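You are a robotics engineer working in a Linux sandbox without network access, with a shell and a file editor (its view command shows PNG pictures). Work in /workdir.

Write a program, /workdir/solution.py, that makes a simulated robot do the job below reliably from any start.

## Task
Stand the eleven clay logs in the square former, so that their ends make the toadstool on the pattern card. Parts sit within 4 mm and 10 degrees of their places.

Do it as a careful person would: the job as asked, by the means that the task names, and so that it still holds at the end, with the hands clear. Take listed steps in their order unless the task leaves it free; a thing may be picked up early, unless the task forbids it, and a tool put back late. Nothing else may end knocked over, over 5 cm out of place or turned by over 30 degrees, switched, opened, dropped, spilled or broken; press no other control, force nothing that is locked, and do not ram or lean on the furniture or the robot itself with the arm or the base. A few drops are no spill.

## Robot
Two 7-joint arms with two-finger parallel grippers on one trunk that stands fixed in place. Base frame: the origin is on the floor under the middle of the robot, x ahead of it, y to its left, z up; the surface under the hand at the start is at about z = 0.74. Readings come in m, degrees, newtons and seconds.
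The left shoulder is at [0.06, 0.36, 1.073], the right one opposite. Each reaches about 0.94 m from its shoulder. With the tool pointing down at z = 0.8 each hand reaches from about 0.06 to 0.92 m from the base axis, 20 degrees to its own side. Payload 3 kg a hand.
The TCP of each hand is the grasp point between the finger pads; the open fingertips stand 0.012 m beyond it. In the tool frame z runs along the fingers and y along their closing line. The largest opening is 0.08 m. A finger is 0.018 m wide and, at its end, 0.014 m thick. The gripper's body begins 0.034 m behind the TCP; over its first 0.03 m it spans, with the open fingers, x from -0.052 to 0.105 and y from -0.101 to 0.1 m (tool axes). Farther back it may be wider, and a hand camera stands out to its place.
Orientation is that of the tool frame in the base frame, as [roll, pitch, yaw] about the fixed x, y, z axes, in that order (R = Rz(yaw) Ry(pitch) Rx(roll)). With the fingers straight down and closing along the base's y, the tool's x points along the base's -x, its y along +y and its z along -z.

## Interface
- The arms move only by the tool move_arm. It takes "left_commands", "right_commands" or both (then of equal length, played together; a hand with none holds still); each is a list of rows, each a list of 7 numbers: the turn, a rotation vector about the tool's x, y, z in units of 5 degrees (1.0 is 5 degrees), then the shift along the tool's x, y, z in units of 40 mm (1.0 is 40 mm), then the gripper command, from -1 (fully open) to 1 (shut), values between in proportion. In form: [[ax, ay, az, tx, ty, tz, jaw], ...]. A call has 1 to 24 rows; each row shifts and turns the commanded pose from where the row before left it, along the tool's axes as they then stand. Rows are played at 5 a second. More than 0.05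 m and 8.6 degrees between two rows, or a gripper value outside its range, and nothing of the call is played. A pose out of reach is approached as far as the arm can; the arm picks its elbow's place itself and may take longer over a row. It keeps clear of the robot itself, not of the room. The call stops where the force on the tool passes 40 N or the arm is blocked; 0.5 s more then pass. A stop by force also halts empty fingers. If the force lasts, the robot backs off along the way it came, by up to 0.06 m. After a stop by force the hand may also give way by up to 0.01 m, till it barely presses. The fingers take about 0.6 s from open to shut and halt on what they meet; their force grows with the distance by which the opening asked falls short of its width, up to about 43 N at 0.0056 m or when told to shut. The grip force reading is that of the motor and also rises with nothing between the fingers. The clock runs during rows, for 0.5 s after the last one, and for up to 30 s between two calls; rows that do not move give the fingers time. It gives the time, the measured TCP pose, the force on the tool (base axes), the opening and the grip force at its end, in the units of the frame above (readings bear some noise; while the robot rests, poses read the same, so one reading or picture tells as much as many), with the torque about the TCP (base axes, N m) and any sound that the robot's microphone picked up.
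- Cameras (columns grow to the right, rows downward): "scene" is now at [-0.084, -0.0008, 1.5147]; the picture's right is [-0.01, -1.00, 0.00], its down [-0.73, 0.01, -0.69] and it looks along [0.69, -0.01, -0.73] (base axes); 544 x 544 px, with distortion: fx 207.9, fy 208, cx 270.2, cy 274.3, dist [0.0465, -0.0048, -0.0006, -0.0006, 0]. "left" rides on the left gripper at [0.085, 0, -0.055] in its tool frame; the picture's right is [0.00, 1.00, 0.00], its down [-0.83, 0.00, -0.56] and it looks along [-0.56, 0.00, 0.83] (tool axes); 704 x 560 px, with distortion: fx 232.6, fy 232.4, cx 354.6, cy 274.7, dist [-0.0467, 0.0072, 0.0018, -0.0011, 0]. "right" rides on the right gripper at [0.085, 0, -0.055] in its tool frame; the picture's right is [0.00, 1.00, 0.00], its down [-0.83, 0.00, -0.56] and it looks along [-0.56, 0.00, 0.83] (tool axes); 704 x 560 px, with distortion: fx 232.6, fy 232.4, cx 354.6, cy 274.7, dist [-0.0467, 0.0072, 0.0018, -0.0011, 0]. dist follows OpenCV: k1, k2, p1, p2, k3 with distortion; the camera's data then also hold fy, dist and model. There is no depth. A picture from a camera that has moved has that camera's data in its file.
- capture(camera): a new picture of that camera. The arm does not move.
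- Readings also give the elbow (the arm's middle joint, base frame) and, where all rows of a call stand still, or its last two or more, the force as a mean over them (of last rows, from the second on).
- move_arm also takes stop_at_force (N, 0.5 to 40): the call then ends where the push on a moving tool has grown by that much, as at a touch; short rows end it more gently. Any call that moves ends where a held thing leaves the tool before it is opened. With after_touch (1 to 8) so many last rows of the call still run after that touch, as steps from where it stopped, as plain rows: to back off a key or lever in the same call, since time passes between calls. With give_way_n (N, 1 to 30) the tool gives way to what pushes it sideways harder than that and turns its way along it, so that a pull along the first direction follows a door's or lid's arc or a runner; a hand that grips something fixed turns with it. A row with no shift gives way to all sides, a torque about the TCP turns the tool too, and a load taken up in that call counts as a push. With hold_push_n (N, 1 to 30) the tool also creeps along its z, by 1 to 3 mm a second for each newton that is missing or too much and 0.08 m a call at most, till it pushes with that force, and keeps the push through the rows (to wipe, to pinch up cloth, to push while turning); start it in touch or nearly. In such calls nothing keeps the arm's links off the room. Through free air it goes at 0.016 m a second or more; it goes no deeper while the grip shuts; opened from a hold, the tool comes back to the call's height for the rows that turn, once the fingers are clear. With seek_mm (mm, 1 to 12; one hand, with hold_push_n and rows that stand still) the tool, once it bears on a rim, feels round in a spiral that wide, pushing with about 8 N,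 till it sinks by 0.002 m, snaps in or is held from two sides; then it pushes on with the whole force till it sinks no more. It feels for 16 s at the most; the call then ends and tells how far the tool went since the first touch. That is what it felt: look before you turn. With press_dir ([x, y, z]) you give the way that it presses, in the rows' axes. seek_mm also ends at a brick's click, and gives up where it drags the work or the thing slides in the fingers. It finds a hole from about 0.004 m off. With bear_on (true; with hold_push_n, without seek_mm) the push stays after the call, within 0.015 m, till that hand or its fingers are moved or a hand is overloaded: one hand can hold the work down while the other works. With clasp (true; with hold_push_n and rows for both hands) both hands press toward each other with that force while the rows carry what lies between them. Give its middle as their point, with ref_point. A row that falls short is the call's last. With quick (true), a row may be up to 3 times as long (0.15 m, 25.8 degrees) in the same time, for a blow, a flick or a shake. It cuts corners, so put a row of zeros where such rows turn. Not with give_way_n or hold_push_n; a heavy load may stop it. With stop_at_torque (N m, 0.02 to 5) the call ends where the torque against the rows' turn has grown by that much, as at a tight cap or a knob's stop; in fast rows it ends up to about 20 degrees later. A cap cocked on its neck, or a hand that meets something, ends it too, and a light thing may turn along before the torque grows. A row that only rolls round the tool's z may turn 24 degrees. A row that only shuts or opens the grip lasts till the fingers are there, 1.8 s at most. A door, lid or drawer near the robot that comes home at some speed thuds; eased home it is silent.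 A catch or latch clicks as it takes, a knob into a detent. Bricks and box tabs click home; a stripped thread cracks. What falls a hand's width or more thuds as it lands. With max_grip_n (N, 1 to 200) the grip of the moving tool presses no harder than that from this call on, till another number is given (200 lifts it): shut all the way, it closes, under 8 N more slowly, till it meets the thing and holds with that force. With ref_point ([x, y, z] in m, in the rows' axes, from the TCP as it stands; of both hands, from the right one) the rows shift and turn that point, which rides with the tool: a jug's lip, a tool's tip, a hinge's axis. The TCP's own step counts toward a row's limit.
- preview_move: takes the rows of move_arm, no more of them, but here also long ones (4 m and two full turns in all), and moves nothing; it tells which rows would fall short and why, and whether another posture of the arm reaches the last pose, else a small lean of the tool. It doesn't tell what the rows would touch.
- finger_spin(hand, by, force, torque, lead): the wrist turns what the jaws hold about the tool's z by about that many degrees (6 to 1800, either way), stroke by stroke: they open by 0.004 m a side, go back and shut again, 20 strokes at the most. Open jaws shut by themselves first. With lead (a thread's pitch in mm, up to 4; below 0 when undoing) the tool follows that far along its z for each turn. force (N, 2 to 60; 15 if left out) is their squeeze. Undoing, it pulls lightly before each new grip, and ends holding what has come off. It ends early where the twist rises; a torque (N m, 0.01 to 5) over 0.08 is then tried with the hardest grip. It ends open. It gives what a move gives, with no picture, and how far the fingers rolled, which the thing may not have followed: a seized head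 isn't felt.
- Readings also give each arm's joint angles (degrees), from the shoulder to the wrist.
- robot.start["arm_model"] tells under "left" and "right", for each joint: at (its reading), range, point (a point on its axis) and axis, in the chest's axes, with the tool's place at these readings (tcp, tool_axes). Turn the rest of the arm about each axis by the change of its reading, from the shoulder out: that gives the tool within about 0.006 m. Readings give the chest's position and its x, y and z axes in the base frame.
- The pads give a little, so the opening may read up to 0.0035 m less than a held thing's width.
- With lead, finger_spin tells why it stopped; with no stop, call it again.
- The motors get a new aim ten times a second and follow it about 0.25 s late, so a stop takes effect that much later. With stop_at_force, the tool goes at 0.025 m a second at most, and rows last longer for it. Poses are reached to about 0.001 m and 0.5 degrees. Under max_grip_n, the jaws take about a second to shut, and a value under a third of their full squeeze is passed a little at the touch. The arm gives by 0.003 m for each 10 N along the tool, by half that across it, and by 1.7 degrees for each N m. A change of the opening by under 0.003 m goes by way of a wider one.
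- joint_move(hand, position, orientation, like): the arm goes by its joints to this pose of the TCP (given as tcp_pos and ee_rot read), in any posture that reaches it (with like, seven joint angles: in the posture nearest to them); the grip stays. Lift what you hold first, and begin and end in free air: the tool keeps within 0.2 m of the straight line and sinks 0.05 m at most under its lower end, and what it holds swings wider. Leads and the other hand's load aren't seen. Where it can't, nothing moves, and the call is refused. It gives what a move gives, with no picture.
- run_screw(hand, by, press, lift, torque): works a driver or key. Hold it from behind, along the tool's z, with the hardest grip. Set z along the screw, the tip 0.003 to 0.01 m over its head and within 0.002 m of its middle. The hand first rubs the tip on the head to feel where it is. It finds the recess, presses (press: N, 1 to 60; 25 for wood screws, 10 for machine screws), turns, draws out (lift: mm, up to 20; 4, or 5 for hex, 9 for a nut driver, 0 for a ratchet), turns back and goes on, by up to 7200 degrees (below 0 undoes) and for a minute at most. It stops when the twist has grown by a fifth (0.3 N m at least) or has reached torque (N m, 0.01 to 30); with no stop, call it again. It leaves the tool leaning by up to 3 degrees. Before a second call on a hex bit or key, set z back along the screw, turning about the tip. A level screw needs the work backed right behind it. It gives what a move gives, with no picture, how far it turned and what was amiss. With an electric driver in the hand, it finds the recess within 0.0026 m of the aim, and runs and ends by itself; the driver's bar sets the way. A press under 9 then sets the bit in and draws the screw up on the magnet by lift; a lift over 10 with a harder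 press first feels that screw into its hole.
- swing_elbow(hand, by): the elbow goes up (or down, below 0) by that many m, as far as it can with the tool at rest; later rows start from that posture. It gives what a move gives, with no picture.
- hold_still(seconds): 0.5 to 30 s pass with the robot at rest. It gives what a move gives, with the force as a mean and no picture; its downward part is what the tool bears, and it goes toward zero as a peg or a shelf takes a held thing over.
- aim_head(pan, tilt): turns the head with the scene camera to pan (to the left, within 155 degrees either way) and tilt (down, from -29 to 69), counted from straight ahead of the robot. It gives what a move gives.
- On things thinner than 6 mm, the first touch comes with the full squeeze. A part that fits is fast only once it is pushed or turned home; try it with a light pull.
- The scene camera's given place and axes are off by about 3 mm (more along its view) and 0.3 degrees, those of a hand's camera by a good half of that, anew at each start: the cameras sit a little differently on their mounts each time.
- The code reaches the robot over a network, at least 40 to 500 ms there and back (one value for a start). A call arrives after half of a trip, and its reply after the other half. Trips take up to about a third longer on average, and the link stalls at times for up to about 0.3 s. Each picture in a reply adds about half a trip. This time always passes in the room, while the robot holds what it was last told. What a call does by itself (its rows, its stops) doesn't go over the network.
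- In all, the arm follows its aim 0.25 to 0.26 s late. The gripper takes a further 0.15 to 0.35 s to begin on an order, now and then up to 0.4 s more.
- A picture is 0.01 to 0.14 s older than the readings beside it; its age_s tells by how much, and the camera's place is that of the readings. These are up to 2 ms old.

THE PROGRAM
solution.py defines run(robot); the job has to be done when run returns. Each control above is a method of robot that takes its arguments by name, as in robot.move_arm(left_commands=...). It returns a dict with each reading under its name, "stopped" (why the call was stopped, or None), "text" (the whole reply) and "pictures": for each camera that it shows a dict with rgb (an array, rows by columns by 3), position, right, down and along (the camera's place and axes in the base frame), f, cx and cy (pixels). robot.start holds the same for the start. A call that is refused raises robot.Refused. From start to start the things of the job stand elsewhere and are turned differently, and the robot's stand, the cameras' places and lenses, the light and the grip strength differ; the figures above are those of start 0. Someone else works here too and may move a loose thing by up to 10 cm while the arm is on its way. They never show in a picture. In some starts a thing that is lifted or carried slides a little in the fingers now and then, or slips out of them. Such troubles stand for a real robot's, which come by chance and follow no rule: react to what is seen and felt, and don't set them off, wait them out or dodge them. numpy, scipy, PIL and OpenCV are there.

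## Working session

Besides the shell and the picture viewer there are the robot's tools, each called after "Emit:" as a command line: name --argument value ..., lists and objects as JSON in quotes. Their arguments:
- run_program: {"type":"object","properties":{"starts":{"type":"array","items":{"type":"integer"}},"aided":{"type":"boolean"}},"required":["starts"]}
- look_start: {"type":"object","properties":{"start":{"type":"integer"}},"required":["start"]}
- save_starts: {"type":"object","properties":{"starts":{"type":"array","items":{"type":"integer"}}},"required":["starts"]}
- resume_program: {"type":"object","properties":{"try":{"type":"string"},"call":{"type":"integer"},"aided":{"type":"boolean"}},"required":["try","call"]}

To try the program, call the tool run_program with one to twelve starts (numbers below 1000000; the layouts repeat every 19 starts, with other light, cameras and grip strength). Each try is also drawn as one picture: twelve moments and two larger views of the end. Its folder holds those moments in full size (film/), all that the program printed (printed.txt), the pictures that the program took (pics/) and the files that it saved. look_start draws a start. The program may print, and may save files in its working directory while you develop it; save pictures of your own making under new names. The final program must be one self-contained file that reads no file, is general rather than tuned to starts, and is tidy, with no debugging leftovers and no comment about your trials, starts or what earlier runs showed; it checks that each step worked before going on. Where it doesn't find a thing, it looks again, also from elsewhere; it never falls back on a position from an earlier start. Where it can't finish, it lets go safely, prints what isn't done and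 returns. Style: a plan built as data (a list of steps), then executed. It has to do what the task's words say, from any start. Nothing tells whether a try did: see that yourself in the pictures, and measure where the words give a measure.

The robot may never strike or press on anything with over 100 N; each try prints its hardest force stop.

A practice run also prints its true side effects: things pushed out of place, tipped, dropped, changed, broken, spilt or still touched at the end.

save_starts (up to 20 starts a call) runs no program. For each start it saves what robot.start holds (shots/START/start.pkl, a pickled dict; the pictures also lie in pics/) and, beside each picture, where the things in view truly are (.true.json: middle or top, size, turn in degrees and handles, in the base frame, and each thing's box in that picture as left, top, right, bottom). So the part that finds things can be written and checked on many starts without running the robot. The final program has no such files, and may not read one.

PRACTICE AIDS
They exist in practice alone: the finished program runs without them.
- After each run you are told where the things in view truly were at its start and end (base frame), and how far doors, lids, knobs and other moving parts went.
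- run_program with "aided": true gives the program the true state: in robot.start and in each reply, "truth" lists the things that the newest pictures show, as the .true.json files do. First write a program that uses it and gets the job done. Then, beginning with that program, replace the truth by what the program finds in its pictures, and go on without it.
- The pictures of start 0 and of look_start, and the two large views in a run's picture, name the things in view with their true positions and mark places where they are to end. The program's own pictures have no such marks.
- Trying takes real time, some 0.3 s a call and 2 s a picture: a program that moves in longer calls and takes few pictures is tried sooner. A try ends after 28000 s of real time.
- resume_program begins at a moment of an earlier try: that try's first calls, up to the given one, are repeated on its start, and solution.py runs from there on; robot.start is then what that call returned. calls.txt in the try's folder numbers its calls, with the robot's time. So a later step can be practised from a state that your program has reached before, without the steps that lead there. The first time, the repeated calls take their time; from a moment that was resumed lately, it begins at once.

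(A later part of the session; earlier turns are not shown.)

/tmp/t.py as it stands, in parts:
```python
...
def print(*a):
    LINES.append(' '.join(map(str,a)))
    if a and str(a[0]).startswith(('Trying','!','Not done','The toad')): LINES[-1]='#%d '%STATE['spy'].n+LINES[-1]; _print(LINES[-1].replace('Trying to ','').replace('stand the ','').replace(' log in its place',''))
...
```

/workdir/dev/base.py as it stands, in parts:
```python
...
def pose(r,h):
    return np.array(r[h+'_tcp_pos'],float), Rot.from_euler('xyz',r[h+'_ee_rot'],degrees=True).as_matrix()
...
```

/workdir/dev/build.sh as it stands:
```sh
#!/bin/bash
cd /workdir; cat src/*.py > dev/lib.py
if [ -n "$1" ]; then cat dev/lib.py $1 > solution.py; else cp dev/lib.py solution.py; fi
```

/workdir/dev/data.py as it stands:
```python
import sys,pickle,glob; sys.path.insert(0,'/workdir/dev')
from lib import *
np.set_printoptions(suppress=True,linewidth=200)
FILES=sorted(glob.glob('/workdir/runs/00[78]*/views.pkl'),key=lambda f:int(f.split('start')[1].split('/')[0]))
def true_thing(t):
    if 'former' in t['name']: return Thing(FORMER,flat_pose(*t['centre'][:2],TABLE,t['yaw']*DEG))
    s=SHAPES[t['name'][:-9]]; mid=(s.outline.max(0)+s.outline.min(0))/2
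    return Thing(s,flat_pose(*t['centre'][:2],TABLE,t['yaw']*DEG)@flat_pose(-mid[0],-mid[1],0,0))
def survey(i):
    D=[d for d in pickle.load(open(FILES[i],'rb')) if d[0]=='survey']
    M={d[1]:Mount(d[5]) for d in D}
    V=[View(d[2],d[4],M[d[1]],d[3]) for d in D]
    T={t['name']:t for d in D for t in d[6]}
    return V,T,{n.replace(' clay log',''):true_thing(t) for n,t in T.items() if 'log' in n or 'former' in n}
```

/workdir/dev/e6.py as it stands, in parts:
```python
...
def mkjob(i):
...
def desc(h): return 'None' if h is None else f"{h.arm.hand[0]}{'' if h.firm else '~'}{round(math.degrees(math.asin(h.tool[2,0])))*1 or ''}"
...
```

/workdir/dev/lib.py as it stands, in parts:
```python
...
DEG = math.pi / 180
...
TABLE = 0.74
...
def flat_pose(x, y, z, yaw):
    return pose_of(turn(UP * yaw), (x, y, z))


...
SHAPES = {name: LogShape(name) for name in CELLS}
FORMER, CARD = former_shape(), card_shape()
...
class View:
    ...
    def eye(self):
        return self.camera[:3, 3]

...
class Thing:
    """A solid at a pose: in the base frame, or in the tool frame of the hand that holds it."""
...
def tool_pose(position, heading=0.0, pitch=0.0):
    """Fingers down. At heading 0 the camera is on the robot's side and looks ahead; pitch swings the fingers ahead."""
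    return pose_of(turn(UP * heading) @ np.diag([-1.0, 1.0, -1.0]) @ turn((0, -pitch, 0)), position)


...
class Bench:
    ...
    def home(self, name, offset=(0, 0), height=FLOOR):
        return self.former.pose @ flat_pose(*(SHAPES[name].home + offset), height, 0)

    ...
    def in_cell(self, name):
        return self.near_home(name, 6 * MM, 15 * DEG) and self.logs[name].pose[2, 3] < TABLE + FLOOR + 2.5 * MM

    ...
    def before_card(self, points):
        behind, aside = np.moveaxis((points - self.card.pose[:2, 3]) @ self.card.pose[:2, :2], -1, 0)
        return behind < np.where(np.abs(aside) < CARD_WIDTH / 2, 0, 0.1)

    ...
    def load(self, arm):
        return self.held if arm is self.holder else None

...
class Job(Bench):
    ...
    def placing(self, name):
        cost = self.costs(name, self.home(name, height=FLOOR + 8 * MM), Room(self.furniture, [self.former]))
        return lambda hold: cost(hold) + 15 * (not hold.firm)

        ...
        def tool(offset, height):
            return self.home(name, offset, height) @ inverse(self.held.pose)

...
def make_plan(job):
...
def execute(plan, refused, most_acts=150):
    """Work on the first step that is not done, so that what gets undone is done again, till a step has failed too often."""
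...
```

```bash
cd /workdir && export OMP_NUM_THREADS=1 && dev/build.sh && cat > dev/e31.py <<'E'
import sys; sys.path.insert(0,'dev')
from data import *
F=[];G=[];D=[];DF=[]
for i in range(19):
    c,b,T=pickle.load(open(f'/workdir/dev/room{i}.pkl','rb')); f=T.pop('square cane former'); P=np.array([p[:2,3] for p in T.values()])
    F.append(f[:2,3]-c[:2,3]); G+=list(P-c[:2,3]); d=np.linalg.norm(P[:,None]-P,axis=2)+np.eye(11); D.append(d.min()); DF.append(np.linalg.norm(P-f[:2,3],axis=1).min())
    print(i,c[:2,3].round(2),b[:2,3].round(2),F[-1].round(3),round(D[-1],3),round(DF[-1],3))
G=np.array(G); print(G.min(0),G.max(0),np.percentile(G,[2,98],axis=0))
E
python3 dev/e31.py; cat dev/e16.py
```

```text
0 [ 0.81 -0.05] [ 0.67 -0.38] [-0.093  0.06 ] 0.066 0.107
1 [ 0.83 -0.01] [ 0.67 -0.39] [-0.256 -0.182] 0.044 0.148
2 [ 0.83 -0.08] [ 0.67 -0.44] [-0.126  0.097] 0.053 0.122
3 [0.83 0.01] [ 0.67 -0.33] [-0.403 -0.009] 0.042 0.151
4 [ 0.81 -0.11] [ 0.67 -0.48] [-0.114  0.004] 0.045 0.112
5 [0.88 0.05] [ 0.72 -0.33] [-0.165 -0.   ] 0.062 0.101
6 [ 0.89 -0.05] [ 0.72 -0.44] [-0.2    0.036] 0.054 0.13
7 [0.88 0.12] [ 0.72 -0.29] [-0.121 -0.085] 0.051 0.112
8 [0.83 0.05] [ 0.67 -0.33] [-0.137  0.116] 0.084 0.132
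9 [ 0.83 -0.  ] [ 0.67 -0.38] [-0.097  0.103] 0.057 0.134
10 [0.81 0.06] [ 0.67 -0.39] [-0.166 -0.074] 0.062 0.107
11 [0.88 0.03] [ 0.72 -0.34] [-0.191 -0.032] 0.06 0.116
12 [ 0.83 -0.15] [0.8  0.24] [-0.203  0.071] 0.05 0.105
13 [ 0.82 -0.16] [ 0.67 -0.48] [-0.116  0.07 ] 0.054 0.138
14 [ 0.88 -0.06] [ 0.72 -0.43] [-0.35  -0.136] 0.054 0.116
15 [0.94 0.  ] [ 0.77 -0.39] [-0.193  0.047] 0.054 0.126
16 [ 0.89 -0.07] [ 0.72 -0.48] [-0.153 -0.044] 0.069 0.124
17 [ 0.87 -0.06] [ 0.72 -0.44] [-0.302  0.067] 0.074 0.095
18 [ 0.88 -0.14] [ 0.72 -0.43] [-0.114 -0.128] 0.071 0.143
[-0.41592426 -0.32824918] [0.01513731 0.32647298] [[-0.3922968  -0.27151027]
 [-0.03977969  0.27924956]]
import sys; sys.path.insert(0,'dev')
from e6 import *
rng=np.random.default_rng(int(sys.argv[1])); bad=0; tot=0
for i in range(int(sys.argv[1]),19,2):
    job=mkjob(i); job.choose_facing(); base=dict(job.logs); out=[]
    for k in range(12):
        j=rng.integers(11); n=ORDER[j]; job.logs=dict(base)
        for m in ORDER[:j]: job.logs[m]=Thing(SHAPES[m],job.home(m))
        room=job.room(without=n)
        for _ in range(200):
            p=nudged(base[n].pose,np.r_[level(rng.uniform(0,7))*rng.uniform(0.05,0.1),0,0,rng.uniform(-.5,.5)])
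            pts=apply(p,SHAPES[n].skin)
            low=room.points[room.points[:,2]<TABLE+0.05]
            if np.linalg.norm(low[:,None,:2]-pts[None,::5,:2],axis=2).min()>0.008 and not job.over_former(Thing(SHAPES[n],p)) and job.before_card(p[:2,3]): break
        job.logs[n]=Thing(SHAPES[n],p); t0=time.time()
        c,h,d=job.route(n); tot+=1
        s=f"{c:.0f}:{desc(h)}"+('' if d else 'R')
        if c==math.inf: bad+=1; s+=f'[{n} {np.round(p[:2,3],3)}]'
        out.append(s)
    print(i,*out,flush=True)
print(bad,tot)
```

```bash
cd /workdir && export OMP_NUM_THREADS=1 && cat > dev/e32.py <<'E'
import sys; sys.path.insert(0,'dev')
from e6 import *
import lib
seed=int(sys.argv[1]); rng=np.random.default_rng(seed)
POOL=[];FP=[]
for i in range(19):
    c,b,T=pickle.load(open(f'/workdir/dev/room{i}.pkl','rb'))
    if i==12: continue
    FP.append(T.pop('square cane former')[:2,3]-b[:2,3]); POOL+=[p[:2,3]-b[:2,3] for p in T.values()]
POOL=np.array(POOL); FP=np.array(FP)
def paper(job,notes):
    def pick(name,shift): job.held=job.logs.pop(name); job.shift=shift; job.tried[name].append(shift.hold); job.h0=shift.hold
    def set_in():
        n=job.held.shape.name; job.held=None; c=job.h0.cost+job.placing(n)(job.h0)-0.7; job.logs[n]=Thing(SHAPES[n],job.home(n))
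        if c>6 or not job.h0.firm: notes.append('%s:%.0f%s'%(n,c,desc(job.h0)))
    def put_down(spot): n=job.held.shape.name; job.held=None; job.logs[n]=Thing(SHAPES[n],spot@job.shift.rest); notes.append('R')
    job.pick,job.set_in,job.put_down,job.use=pick,set_in,put_down,lambda arm:None
    for a in job.arms: a.can_follow=lambda p:True
for k in range(int(sys.argv[2])):
    i=int(rng.choice([q for q in range(19) if q!=12])); job=mkjob(i); b=job.block.pose[:2,3]
    def ok(p,r): return job.before_card(p+(r,0)) and min(np.linalg.norm(p-a.shoulder[:2]) for a in job.arms)<0.9 and p[1]>b[1]+0.06+r
    while True:
        f=b+FP[rng.integers(len(FP))]+rng.normal(0,0.04,2)
        if ok(f,0.085) and f[0]>0.42: break
    job.former=Thing(FORMER,flat_pose(*f,TABLE,rng.uniform(0,7))); P=[]
    while len(P)<11:
        p=b+POOL[rng.integers(len(POOL))]+rng.normal(0,0.02,2)
        if ok(p,0.03) and np.linalg.norm(p-f)>0.1 and all(np.linalg.norm(p-q)>0.048 for q in P): P.append(p)
    job.logs={n:Thing(SHAPES[n],flat_pose(*p,TABLE,rng.uniform(0,7))) for n,p in zip(SHAPES,P)}
    notes=[]; paper(job,notes); lib.print=lambda s: notes.append(s.split(': ')[1]) if s.split(': ')[1] not in notes else None
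    plan=make_plan(job)[3:-2]; t0=time.time(); execute(plan,KeyError)
    print(k,i,f.round(2),(f-job.card.pose[:2,3]).round(2),'OK' if all(s.done() for s in plan) else 'FAIL %s'%[ (n,l.pose[:2,3].round(2)) for n,l in job.logs.items() if not job.in_cell(n)][:1],*notes,flush=True)
E
(timeout 560 python3 dev/e32.py 1 40 > /tmp/a & timeout 560 python3 dev/e32.py 2 40 > /tmp/b; wait) 2>&1 | tail; cat /tmp/a /tmp/b | cut -c1-200
```

```text
0 8 [0.68 0.12] [-0.15  0.08] OK
1 15 [0.75 0.  ] [-0.19 -0.  ] OK large red:10l38
2 15 [0.76 0.13] [-0.19  0.13] OK medium red:9l45
3 9 [ 0.62 -0.05] [-0.21 -0.05] OK
4 6 [ 0.67 -0.02] [-0.22  0.03] OK
5 1 [ 0.74 -0.21] [-0.09 -0.21] OK R R
6 10 [0.6  0.06] [-0.21 -0.01] OK
7 13 [ 0.65 -0.1 ] [-0.16  0.05] OK
8 1 [ 0.55 -0.12] [-0.29 -0.11] OK R
9 15 [0.79 0.03] [-0.15  0.02] OK curved blue:8l45
10 1 [0.69 0.05] [-0.14  0.06] OK R
11 18 [ 0.67 -0.12] [-0.21  0.02] OK
12 18 [ 0.58 -0.02] [-0.3   0.12] OK
13 8 [ 0.74 -0.16] [-0.09 -0.2 ] OK R light green:8l45
14 14 [ 0.53 -0.22] [-0.35 -0.16] OK
15 2 [ 0.66 -0.09] [-0.17 -0.01] OK R
16 15 [ 0.68 -0.01] [-0.26 -0.01] OK
17 4 [ 0.59 -0.04] [-0.22  0.07] OK
18 11 [0.7  0.02] [-0.18 -0.01] OK R
19 9 [0.62 0.05] [-0.21  0.05] OK
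20 1 [0.53 0.04] [-0.3   0.05] OK
21 16 [ 0.51 -0.09] [-0.38 -0.01] OK
22 1 [0.7  0.02] [-0.13  0.03] OK
23 6 [ 0.79 -0.02] [-0.1   0.03] OK small blue:9l45
24 6 [0.7  0.12] [-0.19  0.18] OK yellow:7r30
25 9 [0.69 0.05] [-0.14  0.05] OK
26 11 [ 0.61 -0.18] [-0.27 -0.21] OK R
27 13 [ 0.65 -0.06] [-0.17  0.09] OK
28 14 [ 0.43 -0.15] [-0.46 -0.1 ] OK R
29 0 [ 0.67 -0.17] [-0.14 -0.11] OK
30 1 [0.72 0.04] [-0.12  0.04] OK
31 8 [0.68 0.21] [-0.15  0.16] OK cream:6r22
32 10 [ 0.51 -0.19] [-0.3  -0.25] OK
33 14 [ 0.87 -0.28] [-0.02 -0.22] OK small blue:23r~-22 dark green:26r~-22 R
34 13 [ 0.67 -0.09] [-0.15  0.07] OK R
35 14 [ 0.73 -0.03] [-0.15  0.02] OK
36 0 [ 0.68 -0.03] [-0.13  0.02] OK
37 9 [ 0.56 -0.16] [-0.27 -0.15] OK
38 9 [0.75 0.13] [-0.09  0.13] OK large red:7r-30
39 18 [ 0.74 -0.01] [-0.13  0.13] OK
0 16 [ 0.73 -0.12] [-0.16 -0.04] OK
1 18 [ 0.47 -0.1 ] [-0.41  0.03] OK
2 1 [ 0.58 -0.2 ] [-0.26 -0.19] OK
3 15 [0.86 0.1 ] [-0.09  0.1 ] OK R cream:7l38 R small blue:7l-30
4 6 [ 0.66 -0.04] [-0.23  0.02] OK
5 5 [0.59 0.07] [-0.3   0.03] OK
6 8 [0.69 0.1 ] [-0.15  0.05] OK
7 18 [ 0.75 -0.08] [-0.12  0.06] OK
8 11 [0.67 0.11] [-0.21  0.08] OK
9 18 [ 0.47 -0.12] [-0.4   0.02] OK
10 2 [ 0.46 -0.25] [-0.37 -0.17] OK
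11 10 [0.63 0.01] [-0.18 -0.05] OK
12 11 [0.68 0.02] [-0.2  -0.01] OK
13 10 [0.72 0.11] [-0.09  0.05] OK
14 16 [ 0.73 -0.08] [-0.16 -0.01] OK
15 3 [0.72 0.06] [-0.11  0.05] OK
16 5 [ 0.68 -0.02] [-0.21 -0.06] OK R
17 11 [ 0.66 -0.13] [-0.22 -0.16] OK R R
18 4 [ 0.73 -0.13] [-0.09 -0.02] OK R
19 14 [ 0.66 -0.13] [-0.22 -0.07] OK
20 11 [ 0.76 -0.15] [-0.12 -0.19] OK brown:6l30 large red:7l-30 R dark green:7l-30
21 6 [ 0.64 -0.11] [-0.25 -0.05] OK
22 0 [0.62 0.04] [-0.19  0.09] OK
23 13 [0.66 0.  ] [-0.16  0.16] OK
24 2 [0.74 0.11] [-0.09  0.19] OK
25 11 [ 0.73 -0.03] [-0.15 -0.06] OK R
26 8 [0.6 0.1] [-0.23  0.05] OK
27 3 [0.68 0.01] [-0.15  0.  ] OK R
28 15 [0.85 0.11] [-0.09  0.11] OK R small blue:10r45 R R R
29 10 [0.65 0.03] [-0.16 -0.03] OK
30 14 [ 0.73 -0.11] [-0.16 -0.05] OK
31 0 [0.7  0.02] [-0.1   0.08] OK
32 8 [0.66 0.1 ] [-0.18  0.06] OK
33 10 [0.55 0.07] [-0.26  0.01] OK
34 3 [0.55 0.15] [-0.28  0.14] OK
35 17 [ 0.78 -0.1 ] [-0.09 -0.04] OK
36 4 [ 0.62 -0.05] [-0.19  0.06] OK
37 17 [ 0.69 -0.09] [-0.18 -0.03] OK
38 6 [0.7 0. ] [-0.19  0.05] OK yellow:7r45
39 10 [0.63 0.11] [-0.18  0.05] OK
```

```bash
cd /workdir && cat dev/t_log.py > /tmp/t.py && cat >> /tmp/t.py <<'E'
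_uh=upright_holds
def upright_holds(shape):
    want=STATE['want']; H=_uh(shape)
    for h in H:
        p=-math.asin(h.tool[2,0])/DEG
        h.cost+=-abs(p)/8+min(abs(p-w) for w in want)/4
    return H
_run3=run
def run(robot):
    k=int(abs(robot.start['right_tcp_pos'][0])*1e4)%2
    STATE['want']=[(30,-45),(22,-30)][k]; _print(STATE['want'])
    _run3(robot)
E
dev/build.sh /tmp/t.py; python3 -c "
import sys; sys.path.insert(0,'dev')
from lib import *
print(math.asin(tool_pose((0,0,0),0,0.3)[2,0]))"
```

```text
-0.3
```

Emit:
run_program --starts '[75,76,77,78]' --aided true

```text
start 75: the program ran to its end; ended at 822 s after 362 calls; force stops 0; side effects: none; picture: runs/026_start75/film.png
truly, at the start (base frame, m): square cane former middle [0.762, -0.265, 0.756], turned 95.0 degrees; dark green clay log middle [0.676, 0.162, 0.76], turned -154.0 degrees; light green clay log middle [0.52, -0.093, 0.76], turned -10.0 degrees; small blue clay log middle [0.789, 0.068, 0.76], turned -117.0 degrees; cream clay log middle [0.837, 0.154, 0.76], turned 130.0 degrees; large blue clay log middle [0.635, -0.003, 0.76], turned -54.0 degrees; brown clay log middle [0.753, 0.19, 0.76], turned 94.0 degrees; small red clay log middle [0.75, -0.119, 0.76], turned -35.0 degrees; large red clay log middle [0.562, 0.002, 0.76], turned 22.0 degrees; medium red clay log middle [0.61, 0.066, 0.76], turned 60.0 degrees; yellow clay log middle [0.707, -0.007, 0.76], turned 116.0 degrees; curved blue clay log middle [0.602, -0.145, 0.76], turned 23.0 degrees; blue garden seat middle [0.649, 0.31, 0.755], turned -102.0 degrees; stone well middle [0.587, 0.31, 0.75], turned -90.0 degrees; tiny purple toadstool middle [0.519, 0.312, 0.758], turned -90.0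 degrees; picket fence middle [0.702, 0.307, 0.755], turned -84.0 degrees
truly, at the end (base frame, m): square cane former middle [0.762, -0.265, 0.756], turned 95.0 degrees; dark green clay log middle [0.733, -0.255, 0.77], turned -85.0 degrees; light green clay log middle [0.735, -0.288, 0.77], turned -85.0 degrees; small blue clay log middle [0.753, -0.243, 0.77], turned -84.0 degrees; cream clay log middle [0.748, -0.262, 0.77], turned -84.0 degrees; large blue clay log middle [0.756, -0.286, 0.77], turned -85.0 degrees; brown clay log middle [0.763, -0.265, 0.77], turned -84.0 degrees; small red clay log middle [0.778, -0.239, 0.77], turned -85.0 degrees; large red clay log middle [0.783, -0.263, 0.77], turned -84.0 degrees; medium red clay log middle [0.782, -0.284, 0.77], turned -84.0 degrees; yellow clay log middle [0.783, -0.241, 0.77], turned -84.0 degrees; curved blue clay log middle [0.787, -0.286, 0.77], turned -85.0 degrees; garden base middle [0.632, 0.562, 0.753], turned -90.0 degrees; baking pin middle [0.672, -0.435, 0.818], turned -90.0 degrees; tiny orange toadstool middle [0.482, 0.447, 0.758], turned -90.0 degrees; baking pin middle [0.722, -0.435, 0.818], turned -90.0 degrees
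(22, -30)
#105 small red: the small red log slipped out of the fingers.
#264 light green: the light green log has moved in the fingers.
#279 light green: the light green log has moved in the fingers.
#310 yellow: the yellow log has moved in the fingers.
#362 The toadstool stands in the former.

start 76: the program ran to its end; ended at 514 s after 244 calls; force stops 0; side effects: none; picture: runs/026_start76/film.png
truly, at the start (base frame, m): square cane former middle [0.712, 0.007, 0.756], turned 70.0 degrees; dark green clay log middle [0.582, -0.154, 0.76], turned -179.0 degrees; light green clay log middle [0.696, -0.139, 0.76], turned -44.0 degrees; small blue clay log middle [0.821, 0.219, 0.76], turned 35.0 degrees; cream clay log middle [0.606, -0.015, 0.76], turned 57.0 degrees; large blue clay log middle [0.478, 0.032, 0.76], turned -125.0 degrees; brown clay log middle [0.636, 0.218, 0.76], turned -69.0 degrees; small red clay log middle [0.611, -0.284, 0.76], turned 115.0 degrees; large red clay log middle [0.542, 0.023, 0.76], turned -4.0 degrees; medium red clay log middle [0.756, -0.169, 0.76], turned -27.0 degrees; yellow clay log middle [0.757, 0.185, 0.76], turned 151.0 degrees; curved blue clay log middle [0.616, 0.149, 0.76], turned 78.0 degrees; blue garden seat middle [0.599, 0.36, 0.755], turned -102.0 degrees; stone well middle [0.537, 0.36, 0.75], turned -90.0 degrees; tiny purple toadstool middle [0.469, 0.362, 0.758], turned -90.0 degrees; picket fence middle [0.652, 0.357, 0.755], turned -84.0 degrees
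truly, at the end (base frame, m): square cane former middle [0.712, 0.007, 0.756], turned 70.0 degrees; dark green clay log middle [0.69, -0.016, 0.77], turned -20.0 degrees; light green clay log middle [0.72, -0.027, 0.77], turned -20.0 degrees; small blue clay log middle [0.687, 0.007, 0.77], turned -19.0 degrees; cream clay log middle [0.702, -0.005, 0.77], turned -20.0 degrees; large blue clay log middle [0.728, -0.008, 0.77], turned -20.0 degrees; brown clay log middle [0.712, 0.007, 0.77], turned -20.0 degrees; small red clay log middle [0.693, 0.032, 0.77], turned -20.0 degrees; large red clay log middle [0.717, 0.026, 0.77], turned -20.0 degrees; medium red clay log middle [0.735, 0.017, 0.77], turned -20.0 degrees; yellow clay log middle [0.698, 0.036, 0.77], turned -20.0 degrees; curved blue clay log middle [0.741, 0.021, 0.77], turned -20.0 degrees; garden base middle [0.582, 0.612, 0.753], turned -90.0 degrees; rose arch middle [0.605, 0.434, 0.768], turned -82.0 degrees; steel baking rack middle [0.672, -0.535, 0.763], turned -90.0 degrees; orange snail middle [0.546, 0.433, 0.756], turned -70.0 degrees
(22, -30)
#244 The toadstool stands in the former.

start 77: the program ran to its end; ended at 1028 s after 461 calls; force stops 0; side effects: none; picture: runs/026_start77/film.png
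truly, at the start (base frame, m): square cane former middle [0.578, -0.189, 0.756], turned -118.0 degrees; dark green clay log middle [0.739, 0.027, 0.76], turned 144.0 degrees; light green clay log middle [0.664, -0.027, 0.76], turned -132.0 degrees; small blue clay log middle [0.695, 0.151, 0.76], turned 175.0 degrees; cream clay log middle [0.54, 0.202, 0.76], turned 55.0 degrees; large blue clay log middle [0.747, -0.281, 0.76], turned 88.0 degrees; brown clay log middle [0.574, 0.08, 0.76], turned 103.0 degrees; small red clay log middle [0.72, -0.092, 0.76], turned 173.0 degrees; large red clay log middle [0.734, 0.226, 0.76], turned 178.0 degrees; medium red clay log middle [0.794, -0.192, 0.76], turned -116.0 degrees; yellow clay log middle [0.593, -0.035, 0.76], turned 151.0 degrees; curved blue clay log middle [0.649, 0.02, 0.76], turned -86.0 degrees; picket fence middle [0.652, 0.357, 0.755], turned -84.0 degrees; blue garden seat middle [0.599, 0.36, 0.755], turned -102.0 degrees; baking pin middle [0.622, -0.385, 0.818], turned -90.0 degrees; picket fence middle [0.699, 0.357, 0.755], turned -95.0 degrees
truly, at the end (base frame, m): square cane former middle [0.578, -0.189, 0.756], turned -118.0 degrees; dark green clay log middle [0.559, -0.163, 0.77], turned 66.0 degrees; light green clay log middle [0.462, -0.153, 0.76], turned -120.0 degrees; small blue clay log middle [0.582, -0.166, 0.77], turned -119.0 degrees; cream clay log middle [0.568, -0.18, 0.77], turned -117.0 degrees; large blue clay log middle [0.562, -0.205, 0.77], turned -119.0 degrees; brown clay log middle [0.58, -0.189, 0.77], turned -118.0 degrees; small red clay log middle [0.606, -0.176, 0.77], turned -118.0 degrees; large red clay log middle [0.597, -0.199, 0.77], turned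 -118.0 degrees; medium red clay log middle [0.585, -0.217, 0.77], turned -118.0 degrees; yellow clay log middle [0.593, -0.035, 0.76], turned 151.0 degrees; curved blue clay log middle [0.649, 0.02, 0.76], turned -86.0 degrees; garden base middle [0.582, 0.612, 0.753], turned -90.0 degrees; rose arch middle [0.605, 0.434, 0.768], turned -82.0 degrees; orange snail middle [0.546, 0.434, 0.756], turned -70.0 degrees; steel baking rack middle [0.672, -0.535, 0.763], turned -90.0 degrees
(30, -45)
#25 brown: the brown log has moved in the fingers.
#84 cream: the cream log has moved in the fingers.
#128 small red: the small red log has moved in the fingers.
#236 light green: the light green log has moved in the fingers.
#252 light green: the light green log met something above the rim.
#280 light green: the light green log met something above the rim.
#306 light green: the light green log met something above the rim.
#331 light green: the light green log met something above the rim.
#359 light green: the light green log met something above the rim.
#387 light green: the light green log met something above the rim.
#416 light green: the light green log met something above the rim.
#441 light green: the light green log met something above the rim.
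#461 Not done: light green; yellow; curved blue; check the finished picture.

start 78: the program ran to its end; ended at 668 s after 282 calls; force stops 0; side effects: none; picture: runs/026_start78/film.png
truly, at the start (base frame, m): square cane former middle [0.709, 0.019, 0.756], turned 73.0 degrees; dark green clay log middle [0.581, -0.067, 0.76], turned -110.0 degrees; light green clay log middle [0.58, -0.119, 0.76], turned 173.0 degrees; small blue clay log middle [0.781, -0.12, 0.76], turned 36.0 degrees; cream clay log middle [0.61, 0.091, 0.76], turned 77.0 degrees; large blue clay log middle [0.692, -0.145, 0.76], turned -89.0 degrees; brown clay log middle [0.545, 0.041, 0.76], turned 1.0 degrees; small red clay log middle [0.431, -0.063, 0.76], turned -128.0 degrees; large red clay log middle [0.569, 0.182, 0.76], turned 87.0 degrees; medium red clay log middle [0.628, -0.174, 0.76], turned -153.0 degrees; yellow clay log middle [0.823, 0.198, 0.76], turned -128.0 degrees; curved blue clay log middle [0.466, -0.212, 0.76], turned 106.0 degrees; blue garden seat middle [0.599, 0.31, 0.755], turned -102.0 degrees; stone well middle [0.537, 0.31, 0.75], turned -90.0 degrees; tiny purple toadstool middle [0.469, 0.312, 0.758], turned -90.0 degrees; picket fence middle [0.652, 0.307, 0.755], turned -84.0 degrees
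truly, at the end (base frame, m): square cane former middle [0.709, 0.019, 0.756], turned 73.0 degrees; dark green clay log middle [0.686, 0.04, 0.77], turned -108.0 degrees; light green clay log middle [0.676, 0.009, 0.77], turned -108.0 degrees; small blue clay log middle [0.709, 0.043, 0.77], turned -107.0 degrees; cream clay log middle [0.697, 0.027, 0.77], turned -107.0 degrees; large blue clay log middle [0.695, 0.002, 0.77], turned -108.0 degrees; brown clay log middle [0.71, 0.019, 0.77], turned -108.0 degrees; small red clay log middle [0.734, 0.038, 0.77], turned -108.0 degrees; large red clay log middle [0.729, 0.014, 0.77], turned -108.0 degrees; medium red clay log middle [0.72, -0.005, 0.77], turned -108.0 degrees; yellow clay log middle [0.737, 0.034, 0.77], turned -107.0 degrees; curved blue clay log middle [0.723, -0.008, 0.77], turned -110.0 degrees; baking pin middle [0.622, -0.435, 0.818], turned -90.0 degrees; garden base middle [0.582, 0.562, 0.753], turned -90.0 degrees; baking pin middle [0.672, -0.435, 0.818], turned -90.0 degrees; steel baking rack middle [0.672, -0.585, 0.763], turned -90.0 degrees
(30, -45)
#171 ! press dark green (6.1 -0.7 0.0|-0.9 0.2 1.2)
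#186 ! press dark green (6.6 -0.3 -0.1|-0.1 -0.5 0.9)
#211 light green: the light green log has moved in the fingers.
#282 The toadstool stands in the former.
```

```bash
cd /workdir; ls runs | tail -8; wc -l src/*.py; cat runs/026_start77/printed.txt | head -50; wc runs/026_start77/log.txt
```

```text
025_start71
025_start72
025_start73
025_start74
026_start75
026_start76
026_start77
026_start78
   79 src/10_head.py
  270 src/20_geom.py
  186 src/30_view.py
   65 src/35_fit.py
  209 src/40_find.py
  119 src/50_arm.py
  251 src/60_plan.py
  271 src/70_job.py
  335 src/80_work.py
 1785 total
(30, -45)
#25 brown: the brown log has moved in the fingers.
#84 cream: the cream log has moved in the fingers.
#128 small red: the small red log has moved in the fingers.
#236 light green: the light green log has moved in the fingers.
#252 light green: the light green log met something above the rim.
#280 light green: the light green log met something above the rim.
#306 light green: the light green log met something above the rim.
#331 light green: the light green log met something above the rim.
#359 light green: the light green log met something above the rim.
#387 light green: the light green log met something above the rim.
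#416 light green: the light green log met something above the rim.
#441 light green: the light green log met something above the rim.
#461 Not done: light green; yellow; curved blue; check the finished picture.
  329  4984 27942 runs/026_start77/log.txt
```

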